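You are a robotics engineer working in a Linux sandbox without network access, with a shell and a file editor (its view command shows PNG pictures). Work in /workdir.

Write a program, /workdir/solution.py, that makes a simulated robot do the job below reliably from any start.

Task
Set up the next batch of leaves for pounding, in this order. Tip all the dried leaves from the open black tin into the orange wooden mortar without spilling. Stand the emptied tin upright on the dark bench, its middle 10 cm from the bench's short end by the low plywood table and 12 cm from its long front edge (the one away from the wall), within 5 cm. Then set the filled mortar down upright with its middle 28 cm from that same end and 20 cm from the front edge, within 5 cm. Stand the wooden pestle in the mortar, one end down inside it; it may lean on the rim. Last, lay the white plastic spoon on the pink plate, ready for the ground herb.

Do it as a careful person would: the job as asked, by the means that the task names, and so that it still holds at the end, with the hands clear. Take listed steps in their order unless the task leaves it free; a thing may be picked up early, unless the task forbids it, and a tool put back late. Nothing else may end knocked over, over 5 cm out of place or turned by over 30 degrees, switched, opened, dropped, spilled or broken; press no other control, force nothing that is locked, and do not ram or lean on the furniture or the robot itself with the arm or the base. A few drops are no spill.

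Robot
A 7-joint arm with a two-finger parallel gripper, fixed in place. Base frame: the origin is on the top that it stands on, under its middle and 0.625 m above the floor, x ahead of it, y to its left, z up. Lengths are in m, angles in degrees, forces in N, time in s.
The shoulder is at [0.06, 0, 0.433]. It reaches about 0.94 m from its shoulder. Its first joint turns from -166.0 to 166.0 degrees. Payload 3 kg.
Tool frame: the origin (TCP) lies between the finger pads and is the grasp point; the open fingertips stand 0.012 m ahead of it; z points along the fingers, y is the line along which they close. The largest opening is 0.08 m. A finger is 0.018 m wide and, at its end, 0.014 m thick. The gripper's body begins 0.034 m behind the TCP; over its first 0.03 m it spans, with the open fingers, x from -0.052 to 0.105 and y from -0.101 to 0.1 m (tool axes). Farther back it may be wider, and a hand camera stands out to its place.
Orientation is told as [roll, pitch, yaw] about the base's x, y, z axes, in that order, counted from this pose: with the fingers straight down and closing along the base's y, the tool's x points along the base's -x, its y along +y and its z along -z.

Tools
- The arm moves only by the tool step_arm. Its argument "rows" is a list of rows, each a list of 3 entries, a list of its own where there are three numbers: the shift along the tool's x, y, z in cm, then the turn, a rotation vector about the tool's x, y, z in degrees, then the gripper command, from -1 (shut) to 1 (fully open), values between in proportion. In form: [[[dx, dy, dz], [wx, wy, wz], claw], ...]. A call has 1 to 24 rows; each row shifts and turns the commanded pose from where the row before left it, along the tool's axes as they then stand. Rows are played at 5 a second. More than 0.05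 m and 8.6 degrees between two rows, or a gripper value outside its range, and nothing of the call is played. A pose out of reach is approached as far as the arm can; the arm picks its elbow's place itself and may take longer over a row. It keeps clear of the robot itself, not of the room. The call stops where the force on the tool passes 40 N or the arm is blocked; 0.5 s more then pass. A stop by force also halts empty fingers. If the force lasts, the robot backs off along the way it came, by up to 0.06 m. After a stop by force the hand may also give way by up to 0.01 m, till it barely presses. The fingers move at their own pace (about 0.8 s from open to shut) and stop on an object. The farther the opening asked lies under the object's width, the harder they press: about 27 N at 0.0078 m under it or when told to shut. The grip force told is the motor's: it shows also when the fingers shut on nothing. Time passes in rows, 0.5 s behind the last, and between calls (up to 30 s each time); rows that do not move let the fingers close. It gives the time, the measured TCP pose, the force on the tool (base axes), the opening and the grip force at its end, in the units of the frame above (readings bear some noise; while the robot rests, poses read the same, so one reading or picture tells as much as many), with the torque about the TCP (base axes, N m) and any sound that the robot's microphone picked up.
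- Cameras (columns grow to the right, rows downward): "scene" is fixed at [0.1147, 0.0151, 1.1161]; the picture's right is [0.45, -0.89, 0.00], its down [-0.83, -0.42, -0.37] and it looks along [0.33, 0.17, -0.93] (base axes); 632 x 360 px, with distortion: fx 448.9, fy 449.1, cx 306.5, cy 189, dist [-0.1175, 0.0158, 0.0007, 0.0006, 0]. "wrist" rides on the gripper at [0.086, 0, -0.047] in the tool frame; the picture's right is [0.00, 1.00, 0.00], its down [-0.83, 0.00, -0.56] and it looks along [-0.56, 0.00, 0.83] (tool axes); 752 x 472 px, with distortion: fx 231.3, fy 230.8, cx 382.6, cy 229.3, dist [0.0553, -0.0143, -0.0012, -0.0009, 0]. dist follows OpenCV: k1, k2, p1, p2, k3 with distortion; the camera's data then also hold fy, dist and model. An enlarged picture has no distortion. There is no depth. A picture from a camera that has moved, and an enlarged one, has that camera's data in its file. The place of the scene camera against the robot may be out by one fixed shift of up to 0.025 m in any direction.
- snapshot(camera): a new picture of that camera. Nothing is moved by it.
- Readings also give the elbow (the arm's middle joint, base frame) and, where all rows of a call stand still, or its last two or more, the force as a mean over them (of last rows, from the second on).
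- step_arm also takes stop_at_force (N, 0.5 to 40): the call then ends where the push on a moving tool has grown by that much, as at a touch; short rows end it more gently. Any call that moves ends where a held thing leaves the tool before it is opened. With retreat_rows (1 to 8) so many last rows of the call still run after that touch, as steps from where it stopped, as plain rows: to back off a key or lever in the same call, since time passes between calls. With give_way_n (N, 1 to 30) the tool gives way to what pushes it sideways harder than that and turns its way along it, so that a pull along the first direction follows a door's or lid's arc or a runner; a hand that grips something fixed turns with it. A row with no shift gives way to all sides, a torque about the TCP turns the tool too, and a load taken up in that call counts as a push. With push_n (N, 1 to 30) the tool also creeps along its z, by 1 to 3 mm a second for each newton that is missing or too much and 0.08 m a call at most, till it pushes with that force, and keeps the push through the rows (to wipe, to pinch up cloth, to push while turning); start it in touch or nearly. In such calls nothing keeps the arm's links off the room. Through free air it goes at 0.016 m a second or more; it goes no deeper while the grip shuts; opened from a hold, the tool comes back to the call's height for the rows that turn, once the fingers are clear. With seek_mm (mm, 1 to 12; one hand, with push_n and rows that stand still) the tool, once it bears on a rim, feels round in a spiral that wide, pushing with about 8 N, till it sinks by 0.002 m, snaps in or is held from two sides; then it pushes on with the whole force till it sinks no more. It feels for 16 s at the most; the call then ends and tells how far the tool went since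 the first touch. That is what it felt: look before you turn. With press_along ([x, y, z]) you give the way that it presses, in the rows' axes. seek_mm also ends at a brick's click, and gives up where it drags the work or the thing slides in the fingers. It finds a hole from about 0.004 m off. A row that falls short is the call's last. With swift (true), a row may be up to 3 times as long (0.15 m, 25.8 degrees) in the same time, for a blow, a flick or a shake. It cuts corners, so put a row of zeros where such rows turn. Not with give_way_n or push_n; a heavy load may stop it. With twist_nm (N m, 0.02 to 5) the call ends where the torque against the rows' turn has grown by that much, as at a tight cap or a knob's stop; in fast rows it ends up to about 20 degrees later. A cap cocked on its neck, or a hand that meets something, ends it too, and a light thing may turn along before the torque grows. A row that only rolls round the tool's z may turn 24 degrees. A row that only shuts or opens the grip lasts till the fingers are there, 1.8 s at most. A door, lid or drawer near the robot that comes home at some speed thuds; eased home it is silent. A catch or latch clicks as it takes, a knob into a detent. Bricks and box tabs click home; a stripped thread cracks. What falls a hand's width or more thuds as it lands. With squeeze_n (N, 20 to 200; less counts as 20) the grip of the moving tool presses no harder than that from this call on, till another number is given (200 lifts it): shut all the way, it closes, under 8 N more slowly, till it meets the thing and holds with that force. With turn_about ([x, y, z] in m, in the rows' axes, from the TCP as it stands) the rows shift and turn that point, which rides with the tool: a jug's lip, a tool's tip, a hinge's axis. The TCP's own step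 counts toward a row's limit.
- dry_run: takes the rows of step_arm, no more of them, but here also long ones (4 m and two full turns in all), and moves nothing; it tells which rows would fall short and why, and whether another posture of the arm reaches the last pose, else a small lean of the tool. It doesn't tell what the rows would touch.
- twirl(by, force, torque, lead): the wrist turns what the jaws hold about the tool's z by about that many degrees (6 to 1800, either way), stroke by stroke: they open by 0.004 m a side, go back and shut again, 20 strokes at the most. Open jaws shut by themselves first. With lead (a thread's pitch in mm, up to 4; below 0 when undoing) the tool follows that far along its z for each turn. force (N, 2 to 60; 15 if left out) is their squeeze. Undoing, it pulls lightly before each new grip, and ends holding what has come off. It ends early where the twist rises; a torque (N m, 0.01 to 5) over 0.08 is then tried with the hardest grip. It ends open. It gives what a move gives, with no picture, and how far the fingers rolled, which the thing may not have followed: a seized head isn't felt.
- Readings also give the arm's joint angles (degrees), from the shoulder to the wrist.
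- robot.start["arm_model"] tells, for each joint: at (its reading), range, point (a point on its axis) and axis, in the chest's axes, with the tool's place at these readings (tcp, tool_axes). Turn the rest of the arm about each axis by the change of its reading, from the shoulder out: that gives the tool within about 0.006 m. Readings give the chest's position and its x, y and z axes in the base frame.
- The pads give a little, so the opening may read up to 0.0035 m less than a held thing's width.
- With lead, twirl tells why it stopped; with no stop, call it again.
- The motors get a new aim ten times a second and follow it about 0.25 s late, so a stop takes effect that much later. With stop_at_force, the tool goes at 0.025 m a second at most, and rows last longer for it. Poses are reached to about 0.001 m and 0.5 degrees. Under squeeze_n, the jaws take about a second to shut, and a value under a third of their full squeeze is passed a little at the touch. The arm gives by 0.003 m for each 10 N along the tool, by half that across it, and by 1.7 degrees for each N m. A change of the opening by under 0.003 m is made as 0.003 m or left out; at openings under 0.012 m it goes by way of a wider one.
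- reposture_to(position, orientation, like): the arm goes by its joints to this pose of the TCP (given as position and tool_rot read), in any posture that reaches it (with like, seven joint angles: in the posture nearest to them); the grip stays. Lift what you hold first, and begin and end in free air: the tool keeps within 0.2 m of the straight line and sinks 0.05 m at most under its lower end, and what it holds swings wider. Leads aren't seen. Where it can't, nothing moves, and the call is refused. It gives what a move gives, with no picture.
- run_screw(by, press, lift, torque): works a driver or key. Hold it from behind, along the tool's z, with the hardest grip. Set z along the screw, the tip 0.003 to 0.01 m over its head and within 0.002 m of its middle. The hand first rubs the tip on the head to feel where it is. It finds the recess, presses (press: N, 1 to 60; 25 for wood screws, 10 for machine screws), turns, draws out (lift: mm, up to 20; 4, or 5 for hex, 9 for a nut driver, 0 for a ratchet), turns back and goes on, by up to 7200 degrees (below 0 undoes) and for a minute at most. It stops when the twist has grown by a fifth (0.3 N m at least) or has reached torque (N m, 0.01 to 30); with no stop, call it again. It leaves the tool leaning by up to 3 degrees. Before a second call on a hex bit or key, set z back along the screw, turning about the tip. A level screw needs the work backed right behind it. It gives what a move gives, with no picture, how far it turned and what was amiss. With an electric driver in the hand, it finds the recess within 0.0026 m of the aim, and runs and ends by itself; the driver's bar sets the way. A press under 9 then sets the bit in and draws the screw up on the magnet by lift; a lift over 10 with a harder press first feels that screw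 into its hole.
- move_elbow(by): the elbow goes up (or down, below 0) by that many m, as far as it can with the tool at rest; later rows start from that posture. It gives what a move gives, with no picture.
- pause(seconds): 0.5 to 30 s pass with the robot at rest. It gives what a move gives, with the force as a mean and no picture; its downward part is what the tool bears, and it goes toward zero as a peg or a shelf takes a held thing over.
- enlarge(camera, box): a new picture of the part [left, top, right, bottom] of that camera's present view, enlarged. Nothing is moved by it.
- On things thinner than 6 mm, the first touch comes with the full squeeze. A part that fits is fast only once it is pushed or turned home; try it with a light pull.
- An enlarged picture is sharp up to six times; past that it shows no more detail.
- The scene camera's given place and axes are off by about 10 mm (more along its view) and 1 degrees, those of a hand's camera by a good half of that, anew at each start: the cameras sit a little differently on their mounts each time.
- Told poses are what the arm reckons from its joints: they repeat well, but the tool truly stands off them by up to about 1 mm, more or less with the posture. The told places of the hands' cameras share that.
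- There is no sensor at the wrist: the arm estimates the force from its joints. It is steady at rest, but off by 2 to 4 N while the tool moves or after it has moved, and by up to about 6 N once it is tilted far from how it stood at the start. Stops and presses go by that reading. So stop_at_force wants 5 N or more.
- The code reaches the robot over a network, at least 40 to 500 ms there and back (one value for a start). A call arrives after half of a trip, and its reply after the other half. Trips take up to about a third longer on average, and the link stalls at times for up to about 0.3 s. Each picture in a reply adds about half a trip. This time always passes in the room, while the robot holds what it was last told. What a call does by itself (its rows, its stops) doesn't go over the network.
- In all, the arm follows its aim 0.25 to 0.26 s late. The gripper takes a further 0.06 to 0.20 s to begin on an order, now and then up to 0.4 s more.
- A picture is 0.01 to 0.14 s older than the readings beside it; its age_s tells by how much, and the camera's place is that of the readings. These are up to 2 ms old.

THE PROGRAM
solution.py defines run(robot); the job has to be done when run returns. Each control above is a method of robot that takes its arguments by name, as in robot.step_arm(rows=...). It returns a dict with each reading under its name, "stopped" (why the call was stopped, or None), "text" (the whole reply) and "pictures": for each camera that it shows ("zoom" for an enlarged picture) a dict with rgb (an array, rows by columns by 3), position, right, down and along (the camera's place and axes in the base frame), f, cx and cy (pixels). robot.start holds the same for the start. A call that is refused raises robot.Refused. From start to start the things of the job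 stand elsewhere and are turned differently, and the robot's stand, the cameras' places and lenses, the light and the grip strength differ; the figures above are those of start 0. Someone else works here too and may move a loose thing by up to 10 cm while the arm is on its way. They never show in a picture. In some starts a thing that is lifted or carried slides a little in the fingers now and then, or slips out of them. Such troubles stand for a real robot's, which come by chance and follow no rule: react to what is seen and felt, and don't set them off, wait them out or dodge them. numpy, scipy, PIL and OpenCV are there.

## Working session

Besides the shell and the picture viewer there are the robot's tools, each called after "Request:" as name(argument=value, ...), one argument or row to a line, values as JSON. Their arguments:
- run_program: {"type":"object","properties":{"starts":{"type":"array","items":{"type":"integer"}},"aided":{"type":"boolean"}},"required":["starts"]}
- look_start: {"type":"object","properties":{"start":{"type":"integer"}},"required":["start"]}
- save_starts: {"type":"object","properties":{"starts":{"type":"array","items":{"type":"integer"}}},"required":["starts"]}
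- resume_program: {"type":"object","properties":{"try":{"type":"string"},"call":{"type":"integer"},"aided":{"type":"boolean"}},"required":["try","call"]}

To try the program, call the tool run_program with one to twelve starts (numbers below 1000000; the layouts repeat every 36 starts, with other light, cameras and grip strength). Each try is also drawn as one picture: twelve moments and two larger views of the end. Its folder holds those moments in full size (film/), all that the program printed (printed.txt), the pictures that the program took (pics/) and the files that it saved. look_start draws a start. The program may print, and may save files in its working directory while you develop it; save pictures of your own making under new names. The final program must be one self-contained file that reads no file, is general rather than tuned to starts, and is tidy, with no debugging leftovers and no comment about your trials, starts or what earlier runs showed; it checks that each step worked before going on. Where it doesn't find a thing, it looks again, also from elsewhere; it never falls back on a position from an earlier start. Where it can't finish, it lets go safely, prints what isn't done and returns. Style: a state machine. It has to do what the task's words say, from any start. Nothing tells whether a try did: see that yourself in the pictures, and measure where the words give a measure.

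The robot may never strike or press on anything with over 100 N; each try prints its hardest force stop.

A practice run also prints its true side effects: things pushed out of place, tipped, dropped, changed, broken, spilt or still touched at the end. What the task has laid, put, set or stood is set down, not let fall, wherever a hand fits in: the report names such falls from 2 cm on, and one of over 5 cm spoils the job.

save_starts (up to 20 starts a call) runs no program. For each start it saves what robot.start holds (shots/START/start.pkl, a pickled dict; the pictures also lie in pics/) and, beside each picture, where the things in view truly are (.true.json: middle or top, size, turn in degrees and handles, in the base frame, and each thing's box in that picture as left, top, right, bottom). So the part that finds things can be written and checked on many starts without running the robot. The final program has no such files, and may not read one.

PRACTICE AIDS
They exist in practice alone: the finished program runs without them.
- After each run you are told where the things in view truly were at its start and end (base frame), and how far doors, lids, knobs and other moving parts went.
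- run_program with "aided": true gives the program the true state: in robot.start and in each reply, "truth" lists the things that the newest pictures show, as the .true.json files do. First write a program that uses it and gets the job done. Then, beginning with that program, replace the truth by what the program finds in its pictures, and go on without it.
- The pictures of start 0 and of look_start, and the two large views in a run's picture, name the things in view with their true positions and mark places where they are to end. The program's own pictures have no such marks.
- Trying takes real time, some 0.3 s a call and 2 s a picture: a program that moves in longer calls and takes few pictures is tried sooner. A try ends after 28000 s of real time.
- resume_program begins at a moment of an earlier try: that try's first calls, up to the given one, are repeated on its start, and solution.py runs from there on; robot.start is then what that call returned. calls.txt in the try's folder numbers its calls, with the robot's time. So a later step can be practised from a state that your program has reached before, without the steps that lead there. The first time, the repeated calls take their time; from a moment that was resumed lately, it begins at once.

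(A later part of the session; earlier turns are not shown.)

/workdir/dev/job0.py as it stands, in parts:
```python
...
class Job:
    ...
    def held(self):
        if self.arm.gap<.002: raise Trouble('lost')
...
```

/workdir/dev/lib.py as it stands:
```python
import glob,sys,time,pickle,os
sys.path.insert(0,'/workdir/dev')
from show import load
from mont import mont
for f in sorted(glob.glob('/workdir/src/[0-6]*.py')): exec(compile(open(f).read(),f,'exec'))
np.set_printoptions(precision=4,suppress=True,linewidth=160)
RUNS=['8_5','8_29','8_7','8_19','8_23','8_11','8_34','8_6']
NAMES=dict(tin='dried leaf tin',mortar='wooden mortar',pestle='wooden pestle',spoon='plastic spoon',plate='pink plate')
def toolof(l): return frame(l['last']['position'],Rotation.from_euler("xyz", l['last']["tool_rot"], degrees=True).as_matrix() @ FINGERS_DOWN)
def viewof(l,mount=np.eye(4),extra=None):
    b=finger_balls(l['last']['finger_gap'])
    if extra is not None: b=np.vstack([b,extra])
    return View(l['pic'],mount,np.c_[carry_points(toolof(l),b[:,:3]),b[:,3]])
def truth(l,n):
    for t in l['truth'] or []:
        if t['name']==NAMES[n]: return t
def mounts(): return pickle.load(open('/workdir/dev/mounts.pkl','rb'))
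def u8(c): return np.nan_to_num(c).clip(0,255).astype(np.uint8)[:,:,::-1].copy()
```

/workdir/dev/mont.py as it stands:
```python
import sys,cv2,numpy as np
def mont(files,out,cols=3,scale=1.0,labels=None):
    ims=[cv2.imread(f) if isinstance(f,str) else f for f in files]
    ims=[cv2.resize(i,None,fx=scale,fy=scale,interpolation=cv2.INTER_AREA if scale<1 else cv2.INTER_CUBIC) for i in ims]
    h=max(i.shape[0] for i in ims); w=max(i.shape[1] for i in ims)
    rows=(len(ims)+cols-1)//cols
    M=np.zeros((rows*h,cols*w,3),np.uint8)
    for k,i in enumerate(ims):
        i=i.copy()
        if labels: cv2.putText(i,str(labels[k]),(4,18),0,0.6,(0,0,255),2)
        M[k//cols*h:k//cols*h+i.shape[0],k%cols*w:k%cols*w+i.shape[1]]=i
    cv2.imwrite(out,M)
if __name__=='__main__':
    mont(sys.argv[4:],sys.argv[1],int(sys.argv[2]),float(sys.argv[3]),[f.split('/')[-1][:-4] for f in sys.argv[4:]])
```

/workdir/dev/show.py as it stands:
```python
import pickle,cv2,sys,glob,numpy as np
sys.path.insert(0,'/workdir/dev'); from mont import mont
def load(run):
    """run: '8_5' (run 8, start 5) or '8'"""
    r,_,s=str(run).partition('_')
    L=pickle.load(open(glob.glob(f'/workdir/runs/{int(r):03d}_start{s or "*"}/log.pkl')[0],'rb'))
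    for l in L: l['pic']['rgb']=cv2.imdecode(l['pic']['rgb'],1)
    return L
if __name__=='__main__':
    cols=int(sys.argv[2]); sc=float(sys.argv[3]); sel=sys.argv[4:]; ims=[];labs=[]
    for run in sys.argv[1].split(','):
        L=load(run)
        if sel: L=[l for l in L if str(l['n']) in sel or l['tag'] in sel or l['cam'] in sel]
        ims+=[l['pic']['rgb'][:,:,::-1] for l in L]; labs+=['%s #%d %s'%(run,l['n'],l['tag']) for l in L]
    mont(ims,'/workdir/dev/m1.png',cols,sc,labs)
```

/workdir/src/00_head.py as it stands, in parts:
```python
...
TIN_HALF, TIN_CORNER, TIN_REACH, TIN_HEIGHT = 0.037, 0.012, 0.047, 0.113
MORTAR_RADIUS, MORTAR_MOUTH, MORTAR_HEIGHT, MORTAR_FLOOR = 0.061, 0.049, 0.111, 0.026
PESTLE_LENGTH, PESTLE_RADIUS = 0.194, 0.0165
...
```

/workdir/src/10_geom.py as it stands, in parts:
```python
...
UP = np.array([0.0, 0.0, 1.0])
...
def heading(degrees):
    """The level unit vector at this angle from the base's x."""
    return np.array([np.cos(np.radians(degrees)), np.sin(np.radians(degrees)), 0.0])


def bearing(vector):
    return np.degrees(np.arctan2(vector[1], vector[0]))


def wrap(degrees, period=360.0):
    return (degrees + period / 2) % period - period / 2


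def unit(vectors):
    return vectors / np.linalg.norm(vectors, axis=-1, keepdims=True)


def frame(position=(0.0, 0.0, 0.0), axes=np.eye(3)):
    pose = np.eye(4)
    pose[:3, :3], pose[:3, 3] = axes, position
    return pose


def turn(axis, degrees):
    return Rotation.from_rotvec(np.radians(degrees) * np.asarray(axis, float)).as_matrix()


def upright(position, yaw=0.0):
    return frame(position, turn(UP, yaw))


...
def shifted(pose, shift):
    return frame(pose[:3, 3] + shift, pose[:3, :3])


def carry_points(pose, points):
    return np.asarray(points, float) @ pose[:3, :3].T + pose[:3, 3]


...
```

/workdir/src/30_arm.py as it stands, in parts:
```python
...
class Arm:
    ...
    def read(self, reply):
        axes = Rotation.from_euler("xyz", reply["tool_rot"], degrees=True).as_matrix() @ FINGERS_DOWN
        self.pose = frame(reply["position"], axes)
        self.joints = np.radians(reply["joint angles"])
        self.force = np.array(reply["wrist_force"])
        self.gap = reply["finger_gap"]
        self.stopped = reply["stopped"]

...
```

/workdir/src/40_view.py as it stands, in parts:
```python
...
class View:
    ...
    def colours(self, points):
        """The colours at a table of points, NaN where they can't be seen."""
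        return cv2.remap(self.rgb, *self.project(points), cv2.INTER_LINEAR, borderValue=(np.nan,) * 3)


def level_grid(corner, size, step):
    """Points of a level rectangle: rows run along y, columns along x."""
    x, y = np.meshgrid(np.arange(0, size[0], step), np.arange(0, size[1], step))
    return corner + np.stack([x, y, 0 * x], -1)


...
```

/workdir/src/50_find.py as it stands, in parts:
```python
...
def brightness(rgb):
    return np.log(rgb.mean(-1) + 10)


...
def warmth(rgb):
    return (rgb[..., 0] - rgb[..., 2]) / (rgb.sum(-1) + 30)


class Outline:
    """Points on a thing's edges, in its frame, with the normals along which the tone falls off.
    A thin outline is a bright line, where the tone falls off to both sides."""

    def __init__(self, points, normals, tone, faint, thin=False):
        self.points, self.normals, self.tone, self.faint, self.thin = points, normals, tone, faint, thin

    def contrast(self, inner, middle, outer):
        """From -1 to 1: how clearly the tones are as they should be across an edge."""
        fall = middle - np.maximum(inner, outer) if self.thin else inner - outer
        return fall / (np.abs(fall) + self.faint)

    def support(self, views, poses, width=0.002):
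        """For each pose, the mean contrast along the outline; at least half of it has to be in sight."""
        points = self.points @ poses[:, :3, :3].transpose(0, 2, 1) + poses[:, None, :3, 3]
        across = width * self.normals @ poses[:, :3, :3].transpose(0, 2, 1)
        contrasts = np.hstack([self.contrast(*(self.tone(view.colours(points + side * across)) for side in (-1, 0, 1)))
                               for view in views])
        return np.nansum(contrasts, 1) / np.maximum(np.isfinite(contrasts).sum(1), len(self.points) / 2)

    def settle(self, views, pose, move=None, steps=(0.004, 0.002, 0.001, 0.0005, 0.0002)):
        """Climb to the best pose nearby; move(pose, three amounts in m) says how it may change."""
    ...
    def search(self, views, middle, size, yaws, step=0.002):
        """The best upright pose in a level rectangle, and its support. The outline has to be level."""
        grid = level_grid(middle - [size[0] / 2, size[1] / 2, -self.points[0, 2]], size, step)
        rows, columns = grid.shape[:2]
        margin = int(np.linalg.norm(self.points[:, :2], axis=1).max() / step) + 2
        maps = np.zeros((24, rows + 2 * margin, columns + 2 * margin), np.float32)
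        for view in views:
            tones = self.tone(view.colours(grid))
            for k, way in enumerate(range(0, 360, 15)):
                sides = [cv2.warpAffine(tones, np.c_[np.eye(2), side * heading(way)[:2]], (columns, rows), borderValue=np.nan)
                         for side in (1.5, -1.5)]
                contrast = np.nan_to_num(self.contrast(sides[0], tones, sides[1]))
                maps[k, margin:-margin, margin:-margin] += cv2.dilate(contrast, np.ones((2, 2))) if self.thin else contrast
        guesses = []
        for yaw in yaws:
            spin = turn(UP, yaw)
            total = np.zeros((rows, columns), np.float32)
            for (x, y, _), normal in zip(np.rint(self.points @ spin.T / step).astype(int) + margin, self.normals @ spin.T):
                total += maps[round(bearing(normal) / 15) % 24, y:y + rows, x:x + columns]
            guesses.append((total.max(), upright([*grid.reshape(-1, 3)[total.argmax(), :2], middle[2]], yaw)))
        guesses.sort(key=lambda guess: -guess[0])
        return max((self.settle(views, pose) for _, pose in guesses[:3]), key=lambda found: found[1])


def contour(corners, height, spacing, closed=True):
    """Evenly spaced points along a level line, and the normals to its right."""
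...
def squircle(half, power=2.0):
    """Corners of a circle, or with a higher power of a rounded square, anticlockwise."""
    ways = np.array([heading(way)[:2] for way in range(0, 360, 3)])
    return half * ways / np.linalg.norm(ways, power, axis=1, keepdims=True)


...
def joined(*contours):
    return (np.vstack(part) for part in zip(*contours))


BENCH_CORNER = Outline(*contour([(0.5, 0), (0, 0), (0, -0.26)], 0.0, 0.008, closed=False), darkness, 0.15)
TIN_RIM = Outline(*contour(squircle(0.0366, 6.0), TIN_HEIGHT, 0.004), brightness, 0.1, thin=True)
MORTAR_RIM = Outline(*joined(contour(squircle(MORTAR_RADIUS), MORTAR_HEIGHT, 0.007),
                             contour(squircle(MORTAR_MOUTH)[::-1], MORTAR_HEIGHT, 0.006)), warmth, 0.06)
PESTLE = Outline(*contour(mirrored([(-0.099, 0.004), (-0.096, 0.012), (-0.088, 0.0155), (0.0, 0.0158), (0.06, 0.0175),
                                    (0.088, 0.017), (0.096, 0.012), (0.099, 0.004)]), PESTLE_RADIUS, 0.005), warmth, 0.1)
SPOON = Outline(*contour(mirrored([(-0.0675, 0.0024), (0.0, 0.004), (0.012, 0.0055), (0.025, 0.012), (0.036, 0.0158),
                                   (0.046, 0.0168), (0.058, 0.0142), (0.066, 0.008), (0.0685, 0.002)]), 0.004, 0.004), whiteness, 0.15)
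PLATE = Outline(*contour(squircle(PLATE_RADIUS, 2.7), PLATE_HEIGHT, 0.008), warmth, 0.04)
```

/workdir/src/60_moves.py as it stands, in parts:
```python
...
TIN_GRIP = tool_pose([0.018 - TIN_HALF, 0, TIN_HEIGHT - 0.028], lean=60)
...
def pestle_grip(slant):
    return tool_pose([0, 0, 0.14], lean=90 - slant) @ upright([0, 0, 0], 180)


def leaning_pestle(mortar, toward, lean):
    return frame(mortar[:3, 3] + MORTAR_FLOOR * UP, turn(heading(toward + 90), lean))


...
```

View /workdir/dev/m1.png

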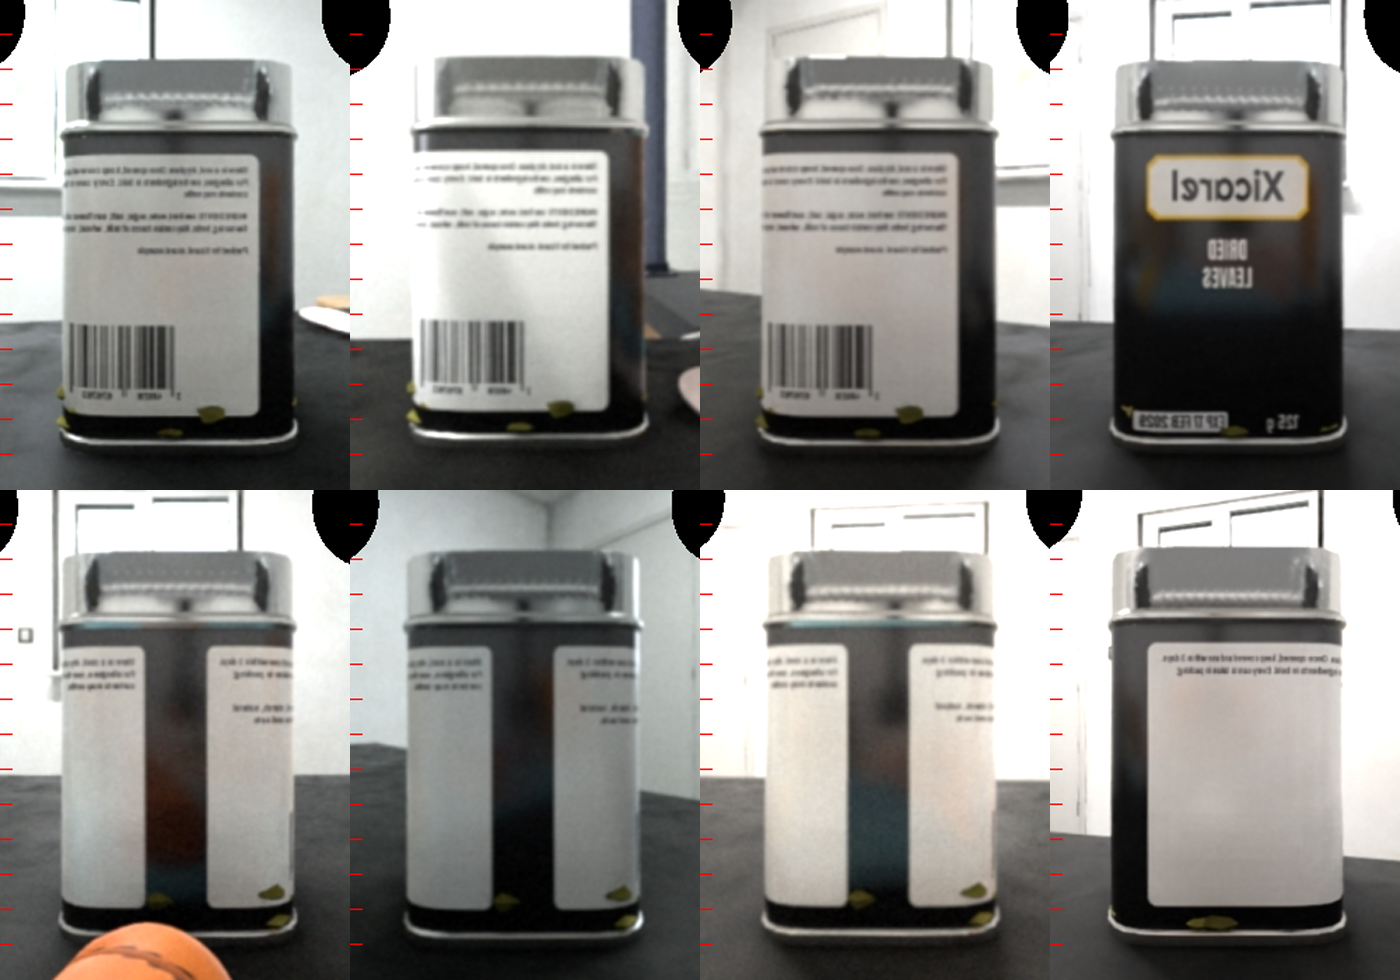

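```bash
cd /workdir && python - <<'E'
p='/workdir/src/50_find.py'; s=open(p).read()
s=s.replace('''class Outline:
    """Points on a thing's edges, in its frame, with the normals along which the tone falls off.
    A thin outline is a bright line, where the tone falls off to both sides."""

    def __init__(self, points, normals, tone, faint, thin=False):
        self.points, self.normals, self.tone, self.faint, self.thin = points, normals, tone, faint, thin

    def contrast(self, inner, middle, outer):
        """From -1 to 1: how clearly the tones are as they should be across an edge."""
        fall = middle - np.maximum(inner, outer) if self.thin else inner - outer
        return fall / (np.abs(fall) + self.faint)
''','''def falling_edge(inner, middle, outer):
    return inner - outer


def any_edge(inner, middle, outer):
    return np.abs(inner - outer)


def thin_line(inner, middle, outer):
    return middle - np.maximum(inner, outer)


class Outline:
    """Points on a thing's edges, in its frame, with outward normals; the tone in which they show,
    the kind of edge, and the difference of tone that counts as faint."""

    def __init__(self, points, normals, tone, faint, kind=falling_edge):
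        self.points, self.normals, self.tone, self.faint, self.kind = points, normals, tone, faint, kind

    def contrast(self, inner, middle, outer):
        """From -1 to 1: how clearly the tones are as they should be across an edge."""
        difference = self.kind(inner, middle, outer)
        return difference / (np.abs(difference) + self.faint)
''')
s=s.replace("+= cv2.dilate(contrast, np.ones((2, 2))) if self.thin else contrast","+= cv2.dilate(contrast, np.ones((2, 2)))")
s=s.replace("brightness, 0.1, thin=True)","brightness, 0.1, thin_line)")
s=s.replace('''MORTAR_RIM = Outline(*joined(contour(squircle(MORTAR_RADIUS), MORTAR_HEIGHT, 0.007),
                             contour(squircle(MORTAR_MOUTH)[::-1], MORTAR_HEIGHT, 0.006)), warmth, 0.06)''','''MORTAR_RIM = Outline(*joined(contour(squircle(MORTAR_RADIUS + 0.001), MORTAR_HEIGHT - 0.002, 0.007),
                             contour(squircle(MORTAR_MOUTH)[::-1], MORTAR_HEIGHT - 0.001, 0.006)), warmth, 0.06)''')
s+='''def tin_face(across, heights):
    """Points on the side of the tin that faces its -x."""
    across, heights = np.broadcast_arrays(across, heights)
    return np.stack([-(TIN_HALF ** 6 - across ** 6) ** (1 / 6), across, heights], -1)


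TIN_SIDE = Outline(*joined(*[(tin_face(np.linspace(-0.032, 0.032, 14), height), np.tile(UP, (14, 1))) for height in (0.005, 0.0925)],
                           *[(tin_face(side * 0.0355, np.linspace(0.006, 0.108, 30)), np.tile([0, side, 0], (30, 1))) for side in (-1, 1)]),
                   brightness, 0.2, any_edge)


def tin_label(view, tin):
    """The outline of what is printed on the tin's near side, to follow it by while it is held."""
    points = tin_face(np.arange(-0.029, 0.029, 0.0005), np.arange(0.003, 0.095, 0.0005)[:, None])
    tones = cv2.GaussianBlur(brightness(view.colours(carry_points(tin, points))), (0, 0), 2)
    up, across = np.nan_to_num(np.gradient(tones))
    edges = np.flatnonzero(cv2.Canny(np.int16(1000 * across), np.int16(1000 * up), 40, 70, L2gradient=True))
    edges = edges[::1 + len(edges) // 300]
    normals = -unit(np.stack([0 * up, across, up], -1).reshape(-1, 3)[edges])
    return Outline(points.reshape(-1, 3)[edges], normals, brightness, 0.3)


def slid(grip):
    """How a thing may move between the pads: along them both ways, and round the line that they close along."""
    return lambda pose, x, z, spin: pose @ grip @ frame([x, 0, z], turn([0, 1, 0], np.degrees(spin / 0.06))) @ np.linalg.inv(grip)


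'''
open(p,'w').write(s)
E
cat > /tmp/t.py <<'E'
import sys; sys.path.insert(0,'/workdir/dev')
from lib import *
M=mounts()
for r in RUNS:
    L=load(r); m,h=M[r]; h-=.001; line=r; line2='    '
    for l in L:
        tag=l['tag']
        if tag=='look_tinz':
            t=truth(l,'tin'); P=TIN_RIM.settle([viewof(l,m)],upright([*t['centre'][:2],h],t['yaw']))[0]
        if tag in('pre_tin','near_tin'):
            k=round(wrap(bearing(toolof(l)[:3,2])-bearing(P[:3,0]))/90); Q=P@upright([0,0,0],90*k); v=viewof(l,m)
            p,s=TIN_SIDE.settle([v],Q); d=np.linalg.inv(Q)@p
            far=[TIN_SIDE.settle([v],shifted(Q,heading(a)*q)) for a in range(0,360,45) for q in (.02,.05)]
            fa=[s2 for p2,s2 in far if np.linalg.norm(p2[:3,3]-Q[:3,3])>.01]
            line+=' | (%.1f %.1f %.0f) %.2f  far@%.2f settled %.2f'%(*d[:2,3]*1000,bearing(d[:3,0]),s,TIN_SIDE.support([v],np.array([shifted(Q,heading(a)*q) for a in range(0,360,20) for q in (.01,.02,.05,.08)])).max(),max(fa))
        if tag=='grip_tin': G=TIN_GRIP; lab=tin_label(viewof(l,m),toolof(l)@np.linalg.inv(G)); line2+='n%d'%len(lab.points)
        if tag in('grip_tin','up_tin','p0','p55','p100','p150','back','over_tin'):
            T=toolof(l); p,s=lab.settle([viewof(l,m)],T@np.linalg.inv(G),slid(G),steps=(.008,.004,.002,.001,.0005)); G=np.linalg.inv(p)@T
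            t=truth(l,'tin'); c=carry_points(p,[0,0,.0565]); e=(c-t['centre'])@T[:3,:3]*1000
            line2+=' | %.0f %.0f %.0f° s%.2f e%.0f,%.0f'%(*(G-TIN_GRIP)[[0,2],3]*1000,Rotation.from_matrix(G[:3,:3]@TIN_GRIP[:3,:3].T).as_rotvec(degrees=True)[1],s,e[0],e[2])
    print(line); print(line2)
E
python /tmp/t.py 2>&1 | grep -v Warn
```

```text
8_5 | (4.0 4.1 9) 0.73  far@0.55 settled 0.67 | (0.4 0.4 -2) 0.81  far@0.61 settled 0.79
    n253 | 0 -0 2° s0.65 e-1,1 | 14 -4 13° s0.53 e0,-10 | -0 1 0° s0.65 e1,1 | -1 1 -3° s0.64 e2,1 | 0 2 -1° s0.65 e2,1 | -1 0 -0° s0.60 e-0,2 | -0 2 -0° s0.64 e1,2 | -1 2 -1° s0.64 e3,1
8_29 | (3.0 0.2 0) 0.68  far@0.56 settled 0.66 | (4.0 0.4 0) 0.68  far@0.64 settled 0.72
    n284 | 4 0 8° s0.66 e-2,-2 | -2 -1 -3° s0.67 e0,-1 | -0 -0 4° s0.67 e-2,1 | 15 -2 20° s0.46 e-1,-8 | 17 -6 15° s0.59 e-1,-14 | -2 0 -6° s0.65 e2,-1 | -1 0 -2° s0.66 e1,0 | -2 0 -3° s0.67 e1,0
8_7 | (0.4 1.0 2) 0.75  far@0.57 settled 0.67 | (-0.5 -0.7 -2) 0.79  far@0.74 settled 0.77
    n247 | 3 -0 5° s0.67 e-2,-1 | 0 -0 2° s0.64 e-2,1 | -0 -0 3° s0.62 e-3,2 | 3 2 9° s0.52 e-3,2 | -2 0 -0° s0.61 e-1,4 | -3 1 2° s0.63 e-3,5 | -0 -1 3° s0.56 e-4,2 | 4 0 11° s0.53 e-3,-1
8_19 | (-0.0 -0.7 -3) 0.82  far@0.60 settled 0.54 | (0.7 -0.7 -4) 0.84  far@0.60 settled 0.67
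    n266 | 2 -1 3° s0.62 e-1,-1 | 1 1 1° s0.57 e-1,-0 | 18 -3 11° s0.35 e-2,-14 | 24 -4 20° s0.33 e1,-17 | 28 -9 23° s0.21 e2,-24 | 22 -3 20° s0.29 e2,-17 | 21 -3 21° s0.29 e1,-17 | 13 -4 11° s0.31 e-2,-14
8_23 | (0.2 -0.0 -1) 0.69  far@0.53 settled 0.58 | (0.3 0.2 2) 0.70  far@0.54 settled 0.62
    n224 | -2 0 -1° s0.76 e-2,-1 | 4 12 -17° s0.53 e19,-9 | 2 9 -11° s0.53 e12,-5 | 1 11 -22° s0.45 e19,-9 | 3 11 -19° s0.53 e18,-8 | 2 11 -22° s0.50 e20,-11 | -2 9 -25° s0.45 e18,-9 | 5 6 -7° s0.57 e10,-7
8_11 | (-0.5 -1.0 0) 0.72  far@0.53 settled 0.56 | (-0.2 -0.0 1) 0.75  far@0.53 settled 0.61
    n276 | -0 0 -0° s0.77 e0,0 | -1 -1 -2° s0.74 e0,0 | -1 0 0° s0.73 e-1,2 | 10 -2 8° s0.38 e-2,-7 | -3 -1 -7° s0.59 e-1,1 | 16 -6 10° s0.53 e-1,-13 | -1 -0 -0° s0.69 e-1,2 | 28 -14 21° s0.49 e1,-25
8_34 | (1.4 1.5 1) 0.72  far@0.52 settled 0.59 | (1.2 1.0 -1) 0.72  far@0.50 settled 0.66
    n227 | 12 -4 10° s0.71 e0,-10 | 13 -3 11° s0.66 e-0,-9 | 15 -3 6° s0.60 e1,-12 | 2 2 -1° s0.67 e1,-2 | 12 3 13° s0.50 e0,-4 | 18 -3 17° s0.48 e-0,-13 | 4 11 -12° s0.52 e17,-7 | 7 8 -3° s0.51 e11,-6
8_6 | (0.3 0.3 -0) 0.78  far@0.59 settled 0.66 | (0.0 0.5 1) 0.79  far@0.60 settled 0.78
    n224 | 5 1 8° s0.82 e-0,-1 | 6 1 10° s0.77 e0,-1 | 9 2 11° s0.75 e1,-3 | 6 1 7° s0.74 e1,-1 | 16 -3 12° s0.70 e1,-11 | 4 1 1° s0.77 e2,-1 | 3 2 1° s0.77 e2,-1 | -9 1 -9° s0.63 e2,7
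```

```bash
cd /workdir && python - <<'E'
p='/workdir/src/50_find.py'; s=open(p).read()
s=s[:s.index('TIN_SIDE = ')]
s+='''def black_band(low, high, edge):
    """The ends of a black band round the tin, and its edge along a bright bead."""
    ends = [(tin_face(side * 0.0358, np.linspace(low, high, 6)), np.tile([0, side, 0], (6, 1))) for side in (-1, 1)]
    return *ends, (tin_face(np.linspace(-0.033, 0.033, 10), edge), np.tile(UP * np.sign(edge - low), (10, 1)))


TIN_SIDE = Outline(*joined(*black_band(0.006, 0.011, 0.005), *black_band(0.087, 0.091, 0.0925)), darkness, 0.15)


def tin_print(view, tin, blur):
    """The pattern on the tin's near side, freed of the lighting."""
    points = tin_face(np.arange(-0.03, 0.03, 0.0005), np.arange(0.0, 0.097, 0.0005)[:, None])
    tones = brightness(view.colours(carry_points(tin, points)))
    tones = np.nan_to_num(tones, nan=4.0)
    pattern = (cv2.GaussianBlur(tones, (0, 0), blur) - cv2.GaussianBlur(tones, (0, 0), 2 * blur)).ravel()
    return pattern / (np.abs(pattern) + 0.15)


def follow_tin(first, view, tool, grip):
    """The hand's grip on the tin as it is now, by how the print has moved since the first view (view, tin)."""
    def slid(old, amounts):
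        return old @ frame([amounts[0], 0, amounts[1]], turn([0, 1, 0], 1000 * amounts[2]))

    def seen(trial, blur):
        return tin_print(view, tool @ np.linalg.inv(trial), blur)

    wanted = tin_print(*first, 5)
    grip = max((slid(grip, amounts) for amounts in product(np.arange(-3, 4) * 0.004, (-0.005, 0, 0.005), (-0.008, 0, 0.008))),
               key=lambda trial: np.corrcoef(seen(trial, 5), wanted)[0, 1])
    for blur in (5, 2.5, 1.5):
        wanted = tin_print(*first, blur)
        for _ in range(8):
            now = seen(grip, blur)
            weights = 1 / np.hypot(0.15, wanted - now)
            rates = np.array([seen(slid(grip, step), blur) - seen(slid(grip, -step), blur) for step in 0.0003 * np.eye(3)]) / 0.0006
            grip = slid(grip, np.linalg.lstsq((rates * weights).T, (wanted - now) * weights)[0])
    return grip, np.corrcoef(now, wanted)[0, 1]


'''
open(p,'w').write(s)
E
cat > /tmp/t.py <<'E'
import sys; sys.path.insert(0,'/workdir/dev')
from lib import *
M=mounts()
for r in RUNS:
    L=load(r); m,h=M[r]; h-=.001; line=r; line2='    '; t0=time.time()
    for l in L:
        tag=l['tag']
        if tag=='look_tinz':
            t=truth(l,'tin'); P=TIN_RIM.settle([viewof(l,m)],upright([*t['centre'][:2],h],t['yaw']))[0]
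        if tag in('pre_tin','near_tin'):
            k=round(wrap(bearing(toolof(l)[:3,2])-bearing(P[:3,0]))/90); Q=P@upright([0,0,0],90*k); v=viewof(l,m)
            line+=' | %.2f far '%TIN_SIDE.support([v],Q[None])[0]+' '.join('%.2f'%TIN_SIDE.support([v],np.array([shifted(Q,heading(a)*q) for a in range(0,360,10)])).max() for q in (.005,.01,.02,.04,.08))
        if tag=='grip_tin': G=TIN_GRIP; first=(viewof(l,m),toolof(l)@np.linalg.inv(G))
        if tag in('grip_tin','up_tin','p0','p55','p100','p150','back','over_tin'):
            T=toolof(l); G,s=follow_tin(first,viewof(l,m),T,G); p=T@np.linalg.inv(G)
            t=truth(l,'tin'); c=carry_points(p,[0,0,.0565]); e=(c-t['centre'])@T[:3,:3]*1000
            line2+=' | %.0f %.0f %.0f° s%.2f e%.0f,%.0f'%(*(G-TIN_GRIP)[[0,2],3]*1000,Rotation.from_matrix(G[:3,:3]@TIN_GRIP[:3,:3].T).as_rotvec(degrees=True)[1],s,e[0],e[2])
    print(line,'%.1fs'%(time.time()-t0)); print(line2)
E
python /tmp/t.py 2>&1 | grep -v Warn
```

```text
8_5 | 0.79 far 0.57 0.34 0.26 0.22 0.24 | 0.77 far 0.72 0.27 0.44 0.41 0.25 14.0s
     | 0 0 0° s1.00 e0,1 | -0 0 -0° s0.86 e1,1 | -1 0 -1° s0.77 e0,1 | -1 0 -0° s0.76 e0,1 | -0 0 -0° s0.77 e-0,1 | -1 0 -1° s0.71 e-0,1 | -1 1 -1° s0.79 e0,2 | -1 1 0° s0.86 e1,1
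8_29 | 0.55 far 0.58 0.40 0.37 0.19 0.25 | 0.58 far 0.46 0.21 0.36 0.30 0.22 10.6s
     | 0 0 0° s1.00 e0,-1 | -0 0 0° s0.89 e0,-1 | -1 -0 -1° s0.84 e0,0 | 0 -0 -0° s0.76 e-0,-1 | -0 -0 -1° s0.71 e-1,-1 | 0 0 -2° s0.61 e1,-1 | -1 -0 -1° s0.82 e-0,0 | -1 -0 -0° s0.87 e-0,1
8_7 | 0.75 far 0.52 0.36 0.32 0.21 0.30 | 0.74 far 0.66 0.31 0.31 0.26 0.08 10.8s
     | 0 0 0° s1.00 e-0,0 | -0 0 -1° s0.86 e-0,0 | -2 -0 -0° s0.64 e-2,3 | -2 1 -1° s0.55 e-1,3 | -2 1 -1° s0.68 e-0,4 | -3 0 -1° s0.63 e-2,5 | -2 -0 -0° s0.59 e-2,2 | -2 -0 0° s0.72 e-1,2
8_19 | 0.75 far 0.62 0.32 0.23 0.22 0.23 | 0.64 far 0.59 0.30 0.33 0.44 0.20 11.9s
     | 0 0 0° s1.00 e-0,-0 | -0 0 -0° s0.82 e-0,-0 | -2 4 -3° s0.56 e-1,1 | -3 3 -5° s0.52 e-0,1 | -4 4 -0° s0.67 e-0,1 | -2 4 0° s0.64 e0,1 | -4 5 4° s0.52 e-1,2 | -2 4 4° s0.83 e-1,2
8_23 | 0.51 far 0.53 0.30 0.25 0.15 0.17 | 0.36 far 0.27 0.27 0.37 0.35 0.24 11.6s
     | 0 0 0° s1.00 e-1,-2 | 0 0 -0° s0.80 e-2,-2 | -1 0 -1° s0.56 e-2,-1 | -0 -0 -1° s0.61 e-2,-1 | -0 -0 -0° s0.75 e-3,-1 | 1 0 -1° s0.71 e-1,-3 | -2 1 -2° s0.56 e-2,-2 | 2 -0 3° s0.62 e-2,-4
8_11 | 0.50 far 0.55 0.35 0.33 0.19 0.19 | 0.42 far 0.63 0.33 0.37 0.38 0.12 13.4s
     | 0 0 0° s1.00 e0,-0 | 0 -0 -1° s0.89 e-0,0 | -1 -0 -0° s0.74 e-1,2 | -1 0 -2° s0.69 e-1,1 | -1 -0 -2° s0.70 e-2,1 | -0 -0 -1° s0.76 e-2,1 | -1 -0 0° s0.75 e-1,2 | -1 0 -0° s0.91 e-1,1
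8_34 | 0.58 far 0.41 0.28 0.22 0.18 0.21 | 0.58 far 0.29 0.27 0.30 0.36 0.22 16.0s
     | 0 0 0° s1.00 e1,-1 | 0 0 -0° s0.92 e1,0 | 2 2 -2° s0.71 e2,-2 | 1 1 -3° s0.84 e1,-2 | 2 2 -2° s0.82 e1,-2 | 2 2 -2° s0.73 e2,-3 | -0 2 -2° s0.71 e3,-2 | 2 2 0° s0.61 e1,-3
8_6 | 0.69 far 0.54 0.27 0.30 0.25 0.20 | 0.59 far 0.64 0.26 0.28 0.22 0.07 16.7s
     | 0 0 0° s1.00 e1,0 | -0 -0 -0° s0.80 e1,1 | 2 1 -1° s0.83 e1,-1 | 2 1 -1° s0.75 e2,-0 | 1 1 -1° s0.68 e1,-1 | 1 1 -1° s0.71 e1,-0 | 1 1 -1° s0.80 e1,-1 | 1 0 -0° s0.87 e1,-1
```

```bash
cd /workdir
cat > /tmp/t.py <<'E'
import sys; sys.path.insert(0,'/workdir/dev')
from lib import *
ims=[];labs=[]
for r in RUNS:
    L=load(r)
    for tag,k in (('look_tinz',1),('look_mortarz',1),('look_standingz',0),('look_platez',-1)):
        l=[l for l in L if l['tag']==tag][k]; ims.append(l['pic']['rgb'][:,100:650,::-1]); labs.append(r)
mont(ims,'/workdir/dev/m1.png',8,.42,labs)
E
python /tmp/t.py 2>&1 | grep -v Warn
```

```text
(no output)
```

View /workdir/dev/m1.png

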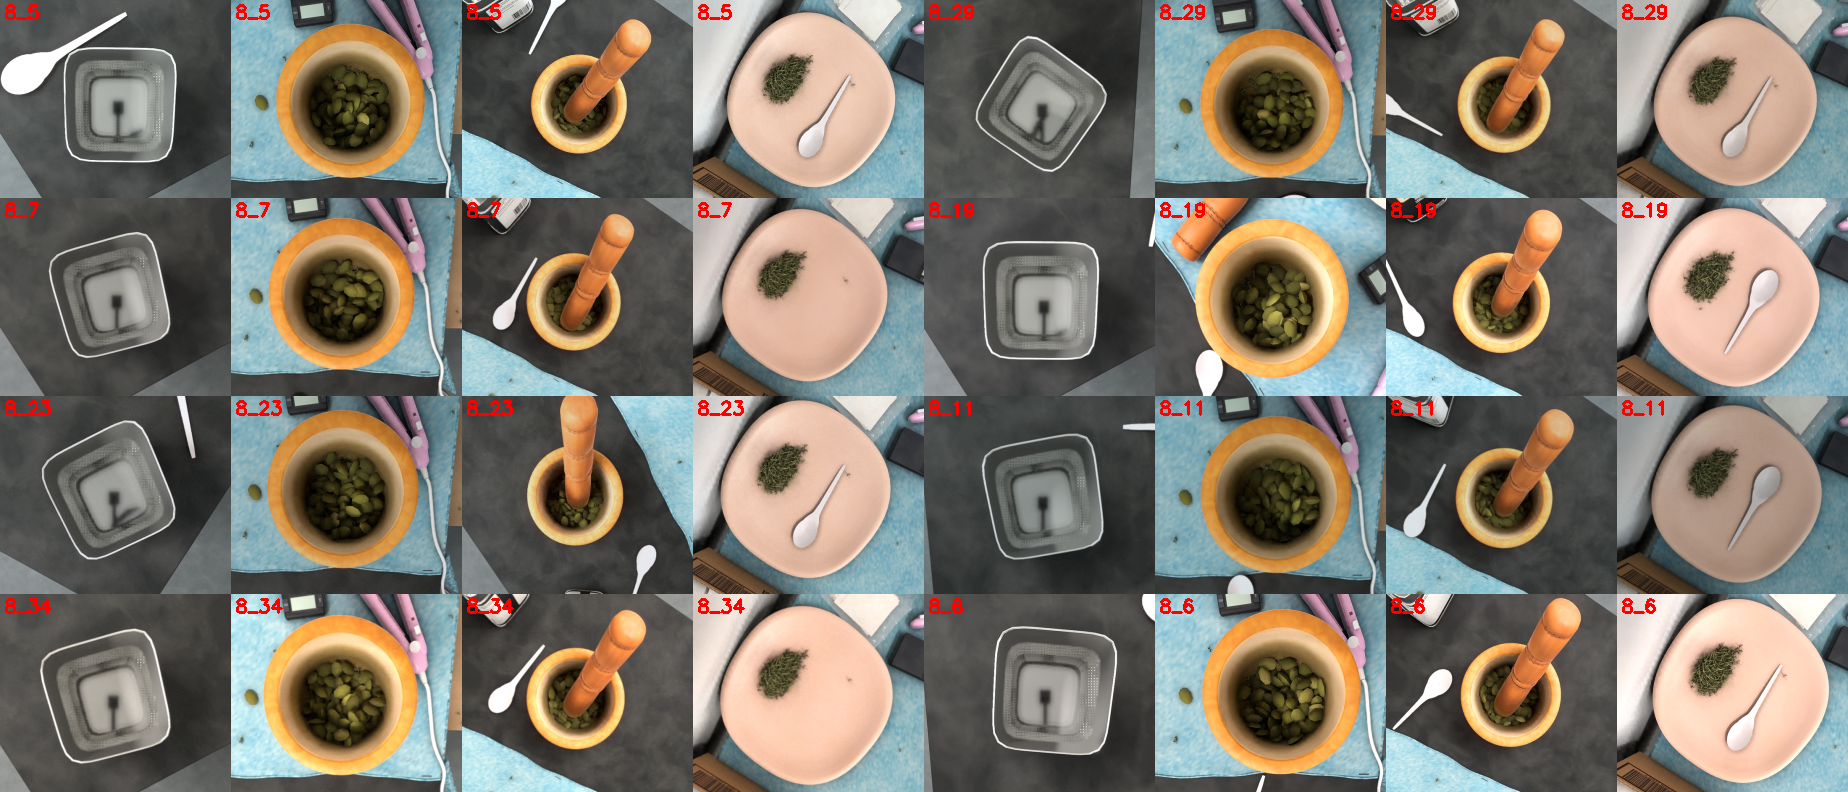

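```bash
cd /workdir && python - <<'E'
p='/workdir/src/50_find.py'; s=open(p).read()
s=s.replace('''def falling_edge(''','''def coolness(rgb):
    return -warmth(rgb)


def falling_edge(''')
s=s.replace('''def any_edge(inner, middle, outer):
    return np.abs(inner - outer)


''','')
s=s.replace('''PLATE = Outline(''','''SPOON_ON_PLATE = Outline(SPOON.points, SPOON.normals, coolness, 0.02)
PESTLE_TOP = Outline(*contour(squircle(0.0168), 0.0, 0.003), warmth, 0.1)
PLATE = Outline(''')
s+='''def facing(view, middle, along):
    """A frame at this point with its x along that way and its z toward the camera."""
    across = unit(np.cross(view.pose[:3, 3] - middle, along))
    return frame(middle, np.c_[along, across, np.cross(along, across)])


def follow_pestle(view, tool, grip):
    """The hand's grip on the pestle as it is now, by where its near end shows."""
    grips = [shifted(grip @ frame(axes=turn([0, 1, 0], spin)), slide * UP)
             for spin in range(-40, 41, 2) for slide in np.arange(-0.012, 0.036, 0.002)]
    tops = [carry_points(tool @ np.linalg.inv(trial), [0, 0, PESTLE_LENGTH - 0.015]) for trial in grips]
    supports = PESTLE_TOP.support([view], np.array([facing(view, top, tool[:3, 1]) for top in tops]), 0.001)
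    return grips[np.argmax(supports)], supports.max()


def find_standing_pestle(view, mortar):
    """The pose of a pestle that leans in the mortar, and its support."""
    poses = [shifted(leaning_pestle(mortar, toward, lean), off * heading(toward))
             for toward in range(0, 360, 4) for lean in range(8, 37, 4) for off in (-0.02, -0.01, 0, 0.01)]
    flat = [facing(view, carry_points(pose, [0, 0, PESTLE_LENGTH / 2]), -pose[:3, 2]) @ frame([0, 0, -PESTLE_RADIUS])
            for pose in poses]
    supports = PESTLE.support([view], np.array(flat), 0.003)
    return poses[np.argmax(supports)], supports.max()


def leafy_points(view, middle, radius):
    """The points of a level disc, 2 mm apart, at which leaves show."""
    points = level_grid(middle - [radius, radius, 0], (2 * radius, 2 * radius), 0.002)
    red, green, blue = np.moveaxis(view.colours(points), -1, 0)
    leafy = (green - blue > 0.08 * (red + green + blue + 30)) & (green > 0.88 * red)
    return points[leafy & (np.linalg.norm(points - middle, axis=-1) < radius)]


'''
open(p,'w').write(s)
E
cat > /tmp/t.py <<'E'
import sys; sys.path.insert(0,'/workdir/dev')
from lib import *
M=mounts()
for r in RUNS:
    L=load(r); m,h=M[r]; h-=.001; line=r; t0=time.time()
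    for l in L:
        tag=l['tag']; v=viewof(l,m); P=lambda n,z=0: upright([*truth(l,n)['centre'][:2],h+z],truth(l,n)['yaw'])
        if tag=='look_tinz': line+=' tin %d'%len(leafy_points(v,P('tin')[:3,3],.05))
        if tag=='look_mortarz':
            line+=' mor %d (%.2f)'%(len(leafy_points(v,P('mortar',.04)[:3,3],.04)),find_standing_pestle(v,P('mortar'))[1])
        if tag in('grip_pestle','up_pestle','over_pestle'):
            G,s=follow_pestle(v,toolof(l),pestle_grip(20)); p=toolof(l)@np.linalg.inv(G)
            line+=' | %.0f %.0f° %.2f e%s'%(G[2,3]*1000,Rotation.from_matrix(G[:3,:3]@pestle_grip(20)[:3,:3].T).as_rotvec(degrees=True)[1],s,((carry_points(p,[0,0,.097])-truth(l,'pestle')['centre'])*1000).round())
        if tag in('look_standing','look_standingz'):
            p,s=find_standing_pestle(v,P('mortar')); line+='\n    stand %.2f %.0f/%.0f e%s'%(s,90-np.degrees(np.arccos(p[2,2])),truth(l,'pestle')['tilt'],((carry_points(p,[0,0,.097])-truth(l,'pestle')['centre'])*1000).round())
        if tag in('look_plate','look_platez'):
            c=P('plate',.003)[:3,3]; p,s=SPOON_ON_PLATE.search([v],c,(.2,.2),range(0,360,5)); hp=leafy_points(v,c+.005*UP,.1); line+=' | spoon %.2f heap %d'%(s,len(hp))
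    print(line,'%.1fs'%(time.time()-t0))
E
python /tmp/t.py 2>&1 | grep -v Warn; grep -h -i 'stop\|sound\|foot' runs/008_start{5,19,7,34}/dev.txt | cut -c1-330 | sed 's/q\[.*\]//' | head -40
```

```text
8_5 mor 149 (0.25) tin 1726 tin 0 mor 878 (0.18) mor 906 (0.17) | 138 -2° 0.70 e[-1.  2.  2.] | 136 0° 0.72 e[-1.  4.  0.] | 136 -2° 0.70 e[ 0. -2.  4.]
    stand 0.49 54/59 e[  1.   4. -10.]
    stand 0.55 54/59 e[  1.   4. -10.] | spoon 0.15 heap 526 | spoon 0.15 heap 561 | spoon 0.76 heap 512 | spoon 0.81 heap 558 3.2s
8_29 mor 110 (0.24) tin 1537 tin 0 mor 735 (0.18) mor 794 (0.13) | 138 0° 0.59 e[-1.  3.  0.] | 142 -4° 0.49 e[-0.  0.  3.] | 138 -4° 0.66 e[-0. -3.  3.]
    stand 0.43 58/52 e[ 1. 15. -1.]
    stand 0.44 66/52 e[ 2. 23.  5.] | spoon 0.15 heap 502 | spoon 0.20 heap 547 | spoon 0.74 heap 496 | spoon 0.81 heap 550 2.6s
8_7 mor 73 (0.25) tin 1630 tin 0 mor 562 (0.17) mor 675 (0.17) | 138 2° 0.68 e[-1.  2. -2.] | 138 2° 0.65 e[-1.  3. -3.] | 138 0° 0.68 e[-1.  0.  2.]
    stand 0.42 66/55 e[-5. 12.  4.]
    stand 0.41 70/55 e[-3.  6.  6.] | spoon 0.12 heap 464 | spoon 0.14 heap 528 2.5s
8_19 mor 78 (0.23) tin 1760 tin 0 mor 696 (0.19) mor 810 (0.14) | 138 0° 0.67 e[-0.  2. -1.] | 136 0° 0.69 e[-1.  4. -1.] | 132 4° 0.70 e[0. 2. 8.]
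    stand 0.40 82/66 e[  0. -21.   4.]
    stand 0.47 70/66 e[ 0. -1. -1.] | spoon 0.12 heap 471 | spoon 0.19 heap 549 | spoon 0.75 heap 479 | spoon 0.81 heap 553 2.8s
8_23 mor 103 (0.22) tin 1533 tin 0 mor 698 (0.19) mor 831 (0.16) | 138 -2° 0.61 e[-1.  2.  2.] | 136 -2° 0.57 e[-1.  3.  1.] | 136 0° 0.63 e[-0. -0.  4.]
    stand 0.51 62/67 e[ 2.  2. -8.]
    stand 0.42 70/67 e[-8.  9. -2.] | spoon 0.16 heap 489 | spoon 0.17 heap 529 | spoon 0.76 heap 489 | spoon 0.82 heap 547 2.6s
8_11 mor 166 (0.25) tin 1699 tin 0 mor 966 (0.19) mor 883 (0.14) | 138 0° 0.65 e[-1.  2. -0.] | 138 -2° 0.71 e[-1.  3.  2.] | 138 -2° 0.62 e[ 0. -2.  4.]
    stand 0.48 58/62 e[-2.  8. -8.]
    stand 0.50 54/62 e[ -2.   4. -12.] | spoon 0.14 heap 518 | spoon 0.17 heap 569 | spoon 0.74 heap 519 | spoon 0.81 heap 571 2.5s
8_34 mor 62 (0.23) tin 1496 tin 0 mor 485 (0.20) mor 631 (0.16) | 136 0° 0.71 e[-2.  4. -1.] | 136 0° 0.74 e[-2.  5.  0.] | 138 -2° 0.64 e[-1. -2.  3.]
    stand 0.40 66/60 e[ 4. 17. -1.]
    stand 0.44 62/60 e[-1. -7. -4.] | spoon 0.16 heap 423 | spoon 0.22 heap 500 2.3s
8_6 mor 65 (0.24) tin 1615 tin 0 mor 500 (0.16) mor 647 (0.18) | 130 4° 0.54 e[-3. 10. -3.] | 128 4° 0.52 e[-3. 12. -2.] | 130 2° 0.57 e[ 0.  1. 11.]
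    stand 0.46 54/59 e[-1.  6. -9.]
    stand 0.49 62/59 e[ 1. -6. -2.] | spoon 0.13 heap 453 | spoon 0.19 heap 506 | spoon 0.77 heap 443 | spoon 0.83 heap 511 2.6s
   #59 step11 t88 p[0.3659, 0.446, 0.2089] F[-0.3, 1.1, -0.8] T[0.04, -0.02, 0.21] gap 0.0734/31  stopped in row 10: the force on the tool changed by as much as was asked; the commanded pose now lies on the row's line, as far along as the tool got
{'name': 'wooden mortar', 'centre': [0.377, 0.156, 0.233], 'size': [0.123, 0.121, 0.111], 'yaw': -179.0, 'tilt': 1, 'foot_top_z': [0.175, 0.29]}
   #85 step9 t121 p[0.5574, 0.4226, 0.213] F[-0.6, 0.0, -2.9] T[0.17, -0.23, 0.09] gap 0.0136/31  stopped in row 9: the force on the tool changed by as much as was asked; the commanded pose now lies on the row's line, as far along as the tool got
{'name': 'wooden mortar', 'centre': [0.531, 0.377, 0.18], 'size': [0.123, 0.121, 0.111], 'yaw': -179.0, 'tilt': 0, 'foot_top_z': [0.124, 0.235]}
   #111 step13 t159 p[0.5318, 0.3769, 0.2923] F[0.0, 3.7, 0.4] T[-0.06, 0.14, -0.03] gap 0.0320/30  stopped in row 13: the force on the tool changed by as much as was asked; the commanded pose now lies on the row's line, as far along as the tool got
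foot [ 0.0006158  -0.00033204  0.02830031]
{'name': 'wooden pestle', 'centre': [0.533, 0.405, 0.247], 'size': [0.194, 0.035, 0.035], 'yaw': -94.0, 'tilt': 72, 'foot_top_z': [0.149, 0.345]}
   #136 step7 t193 p[0.4216, 0.5167, 0.1383] F[-0.9, -2.0, 0.7] T[0.39, -0.03, -0.11] gap 0.0496/0  stopped in row 7: the force on the tool changed by as much as was asked; the commanded pose now lies on the row's line, as far along as the tool got
   #145 step11 t208 p[0.5924, -0.0489, 0.1434] F[0.2, -1.1, 0.1] T[0.19, -0.07, -0.17] gap 0.0286/31  stopped in row 10: the force on the tool changed by as much as was asked; the commanded pose now lies on the row's line, as far along as the tool got
   #59 step10 t79 p[0.3663, 0.4452, 0.2148] F[-0.6, -1.6, 1.1] T[-0.03, -0.5, 0.19] gap 0.0734/35  stopped in row 8: the force on the tool changed by as much as was asked; the commanded pose now lies on the row's line, as far along as the tool got
{'name': 'wooden mortar', 'centre': [0.457, 0.171, 0.233], 'size': [0.123, 0.121, 0.111], 'yaw': 88.0, 'tilt': 1, 'foot_top_z': [0.176, 0.29]}
   #85 step9 t108 p[0.5885, 0.4022, 0.2126] F[1.3, 0.6, -1.3] T[0.1, -0.15, 0.17] gap 0.0136/35  stopped in row 9: the force on the tool changed by as much as was asked; the commanded pose now lies on the row's line, as far along as the tool got
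{'name': 'wooden mortar', 'centre': [0.543, 0.376, 0.18], 'size': [0.123, 0.121, 0.111], 'yaw': 88.0, 'tilt': 0, 'foot_top_z': [0.124, 0.236]}
   #111 step13 t141 p[0.5419, 0.3766, 0.2931] F[0.7, -1.0, 5.5] T[-0.34, -0.52, 0.4] gap 0.0318/35  stopped in row 13: the force on the tool changed by as much as was asked; the commanded pose now lies on the row's line, as far along as the tool got
foot [-0.00033036  0.00086305  0.02910044]
{'name': 'wooden pestle', 'centre': [0.543, 0.405, 0.247], 'size': [0.194, 0.035, 0.035], 'yaw': -94.0, 'tilt': 74, 'foot_top_z': [0.149, 0.345]}
   #135 step7 t172 p[0.3764, 0.3156, 0.1368] F[0.5, 0.4, 0.8] T[-0.03, 0.11, 0.14] gap 0.0496/0  stopped in row 6: the force on the tool changed by as much as was asked; the commanded pose now lies on the row's line, as far along as the tool got
   #144 step11 t186 p[0.5718, -0.0496, 0.1422] F[0.7, 0.5, 0.9] T[-0.09, 0.04, 0.21] gap 0.0067/35  stopped in row 9: the force on the tool changed by as much as was asked; the commanded pose now lies on the row's line, as far along as the tool got
   #59 step10 t83 p[0.3682, 0.4505, 0.2096] F[-1.0, -2.0, 0.8] T[-0.08, -0.34, 0.0] gap 0.0733/36  stopped in row 9: the force on the tool changed by as much as was asked; the commanded pose now lies on the row's line, as far along as the tool got
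{'name': 'wooden mortar', 'centre': [0.378, 0.157, 0.233], 'size': [0.123, 0.121, 0.111], 'yaw': -179.0, 'tilt': 2, 'foot_top_z': [0.176, 0.29]}
   #85 step9 t114 p[0.5579, 0.423, 0.2127] F[-1.0, -2.2, -2.5] T[0.28, -0.11, -0.09] gap 0.0137/36  stopped in row 9: the force on the tool changed by as much as was asked; the commanded pose now lies on the row's line, as far along as the tool got
{'name': 'wooden mortar', 'centre': [0.531, 0.378, 0.18], 'size': [0.123, 0.121, 0.111], 'yaw': -180.0, 'tilt': 0, 'foot_top_z': [0.124, 0.235]}
   #111 step12 t146 p[0.5322, 0.3771, 0.2936] F[2.8, -2.8, 0.5] T[0.19, 0.05, 0.13] gap 0.0320/36  stopped in row 12: the force on the tool changed by as much as was asked; the commanded pose now lies on the row's line, as far along as the tool got
foot [ 0.00190425 -0.00168434  0.02960397]
{'name': 'wooden pestle', 'centre': [0.534, 0.406, 0.247], 'size': [0.194, 0.035, 0.035], 'yaw': -92.0, 'tilt': 72, 'foot_top_z': [0.149, 0.346]}
   #136 step7 t179 p[0.4354, 0.3005, 0.1385] F[0.2, -1.9, -0.4] T[0.22, 0.14, 0.07] gap 0.0499/0  stopped in row 6: the force on the tool changed by as much as was asked; the commanded pose now lies on the row's line, as far along as the tool got
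   #59 step11 t102 p[0.3684, 0.4504, 0.2114] F[-0.8, 1.3, 0.0] T[-0.37, 0.2, -0.11] gap 0.0734/36  stopped in row 9: the force on the tool changed by as much as was asked; the commanded pose now lies on the row's line, as far along as the tool got
{'name': 'wooden mortar', 'centre': [0.377, 0.157, 0.234], 'size': [0.123, 0.121, 0.111], 'yaw': -180.0, 'tilt': 2, 'foot_top_z': [0.176, 0.292]}
   #85 step8 t143 p[0.5587, 0.4231, 0.2124] F[0.9, 0.5, -2.0] T[-0.16, 0.24, -0.04] gap 0.0136/36  stopped in row 8: the force on the tool changed by as much as was asked; the commanded pose now lies on the row's line, as far along as the tool got
{'name': 'wooden mortar', 'centre': [0.532, 0.377, 0.18], 'size': [0.123, 0.121, 0.111], 'yaw': -180.0, 'tilt': 0, 'foot_top_z': [0.124, 0.236]}
   #111 step12 t186 p[0.5327, 0.3777, 0.2934] F[0.4, -3.1, 2.9] T[0.05, -0.03, -0.21] gap 0.0319/36  stopped in row 12: the force on the tool changed by as much as was asked; the commanded pose now lies on the row's line, as far along as the tool got
foot [0.00063498 0.00094986 0.02940024]
{'name': 'wooden pestle', 'centre': [0.534, 0.407, 0.247], 'size': [0.194, 0.035, 0.035], 'yaw': -94.0, 'tilt': 74, 'foot_top_z': [0.148, 0.345]}
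   #136 step6 t227 p[0.4217, 0.3161, 0.1381] F[0.3, -0.2, 0.6] T[0.05, 0.23, -0.05] gap 0.0498/0  stopped in row 6: the force on the tool changed by as much as was asked; the commanded pose now lies on the row's line, as far along as the tool got
```

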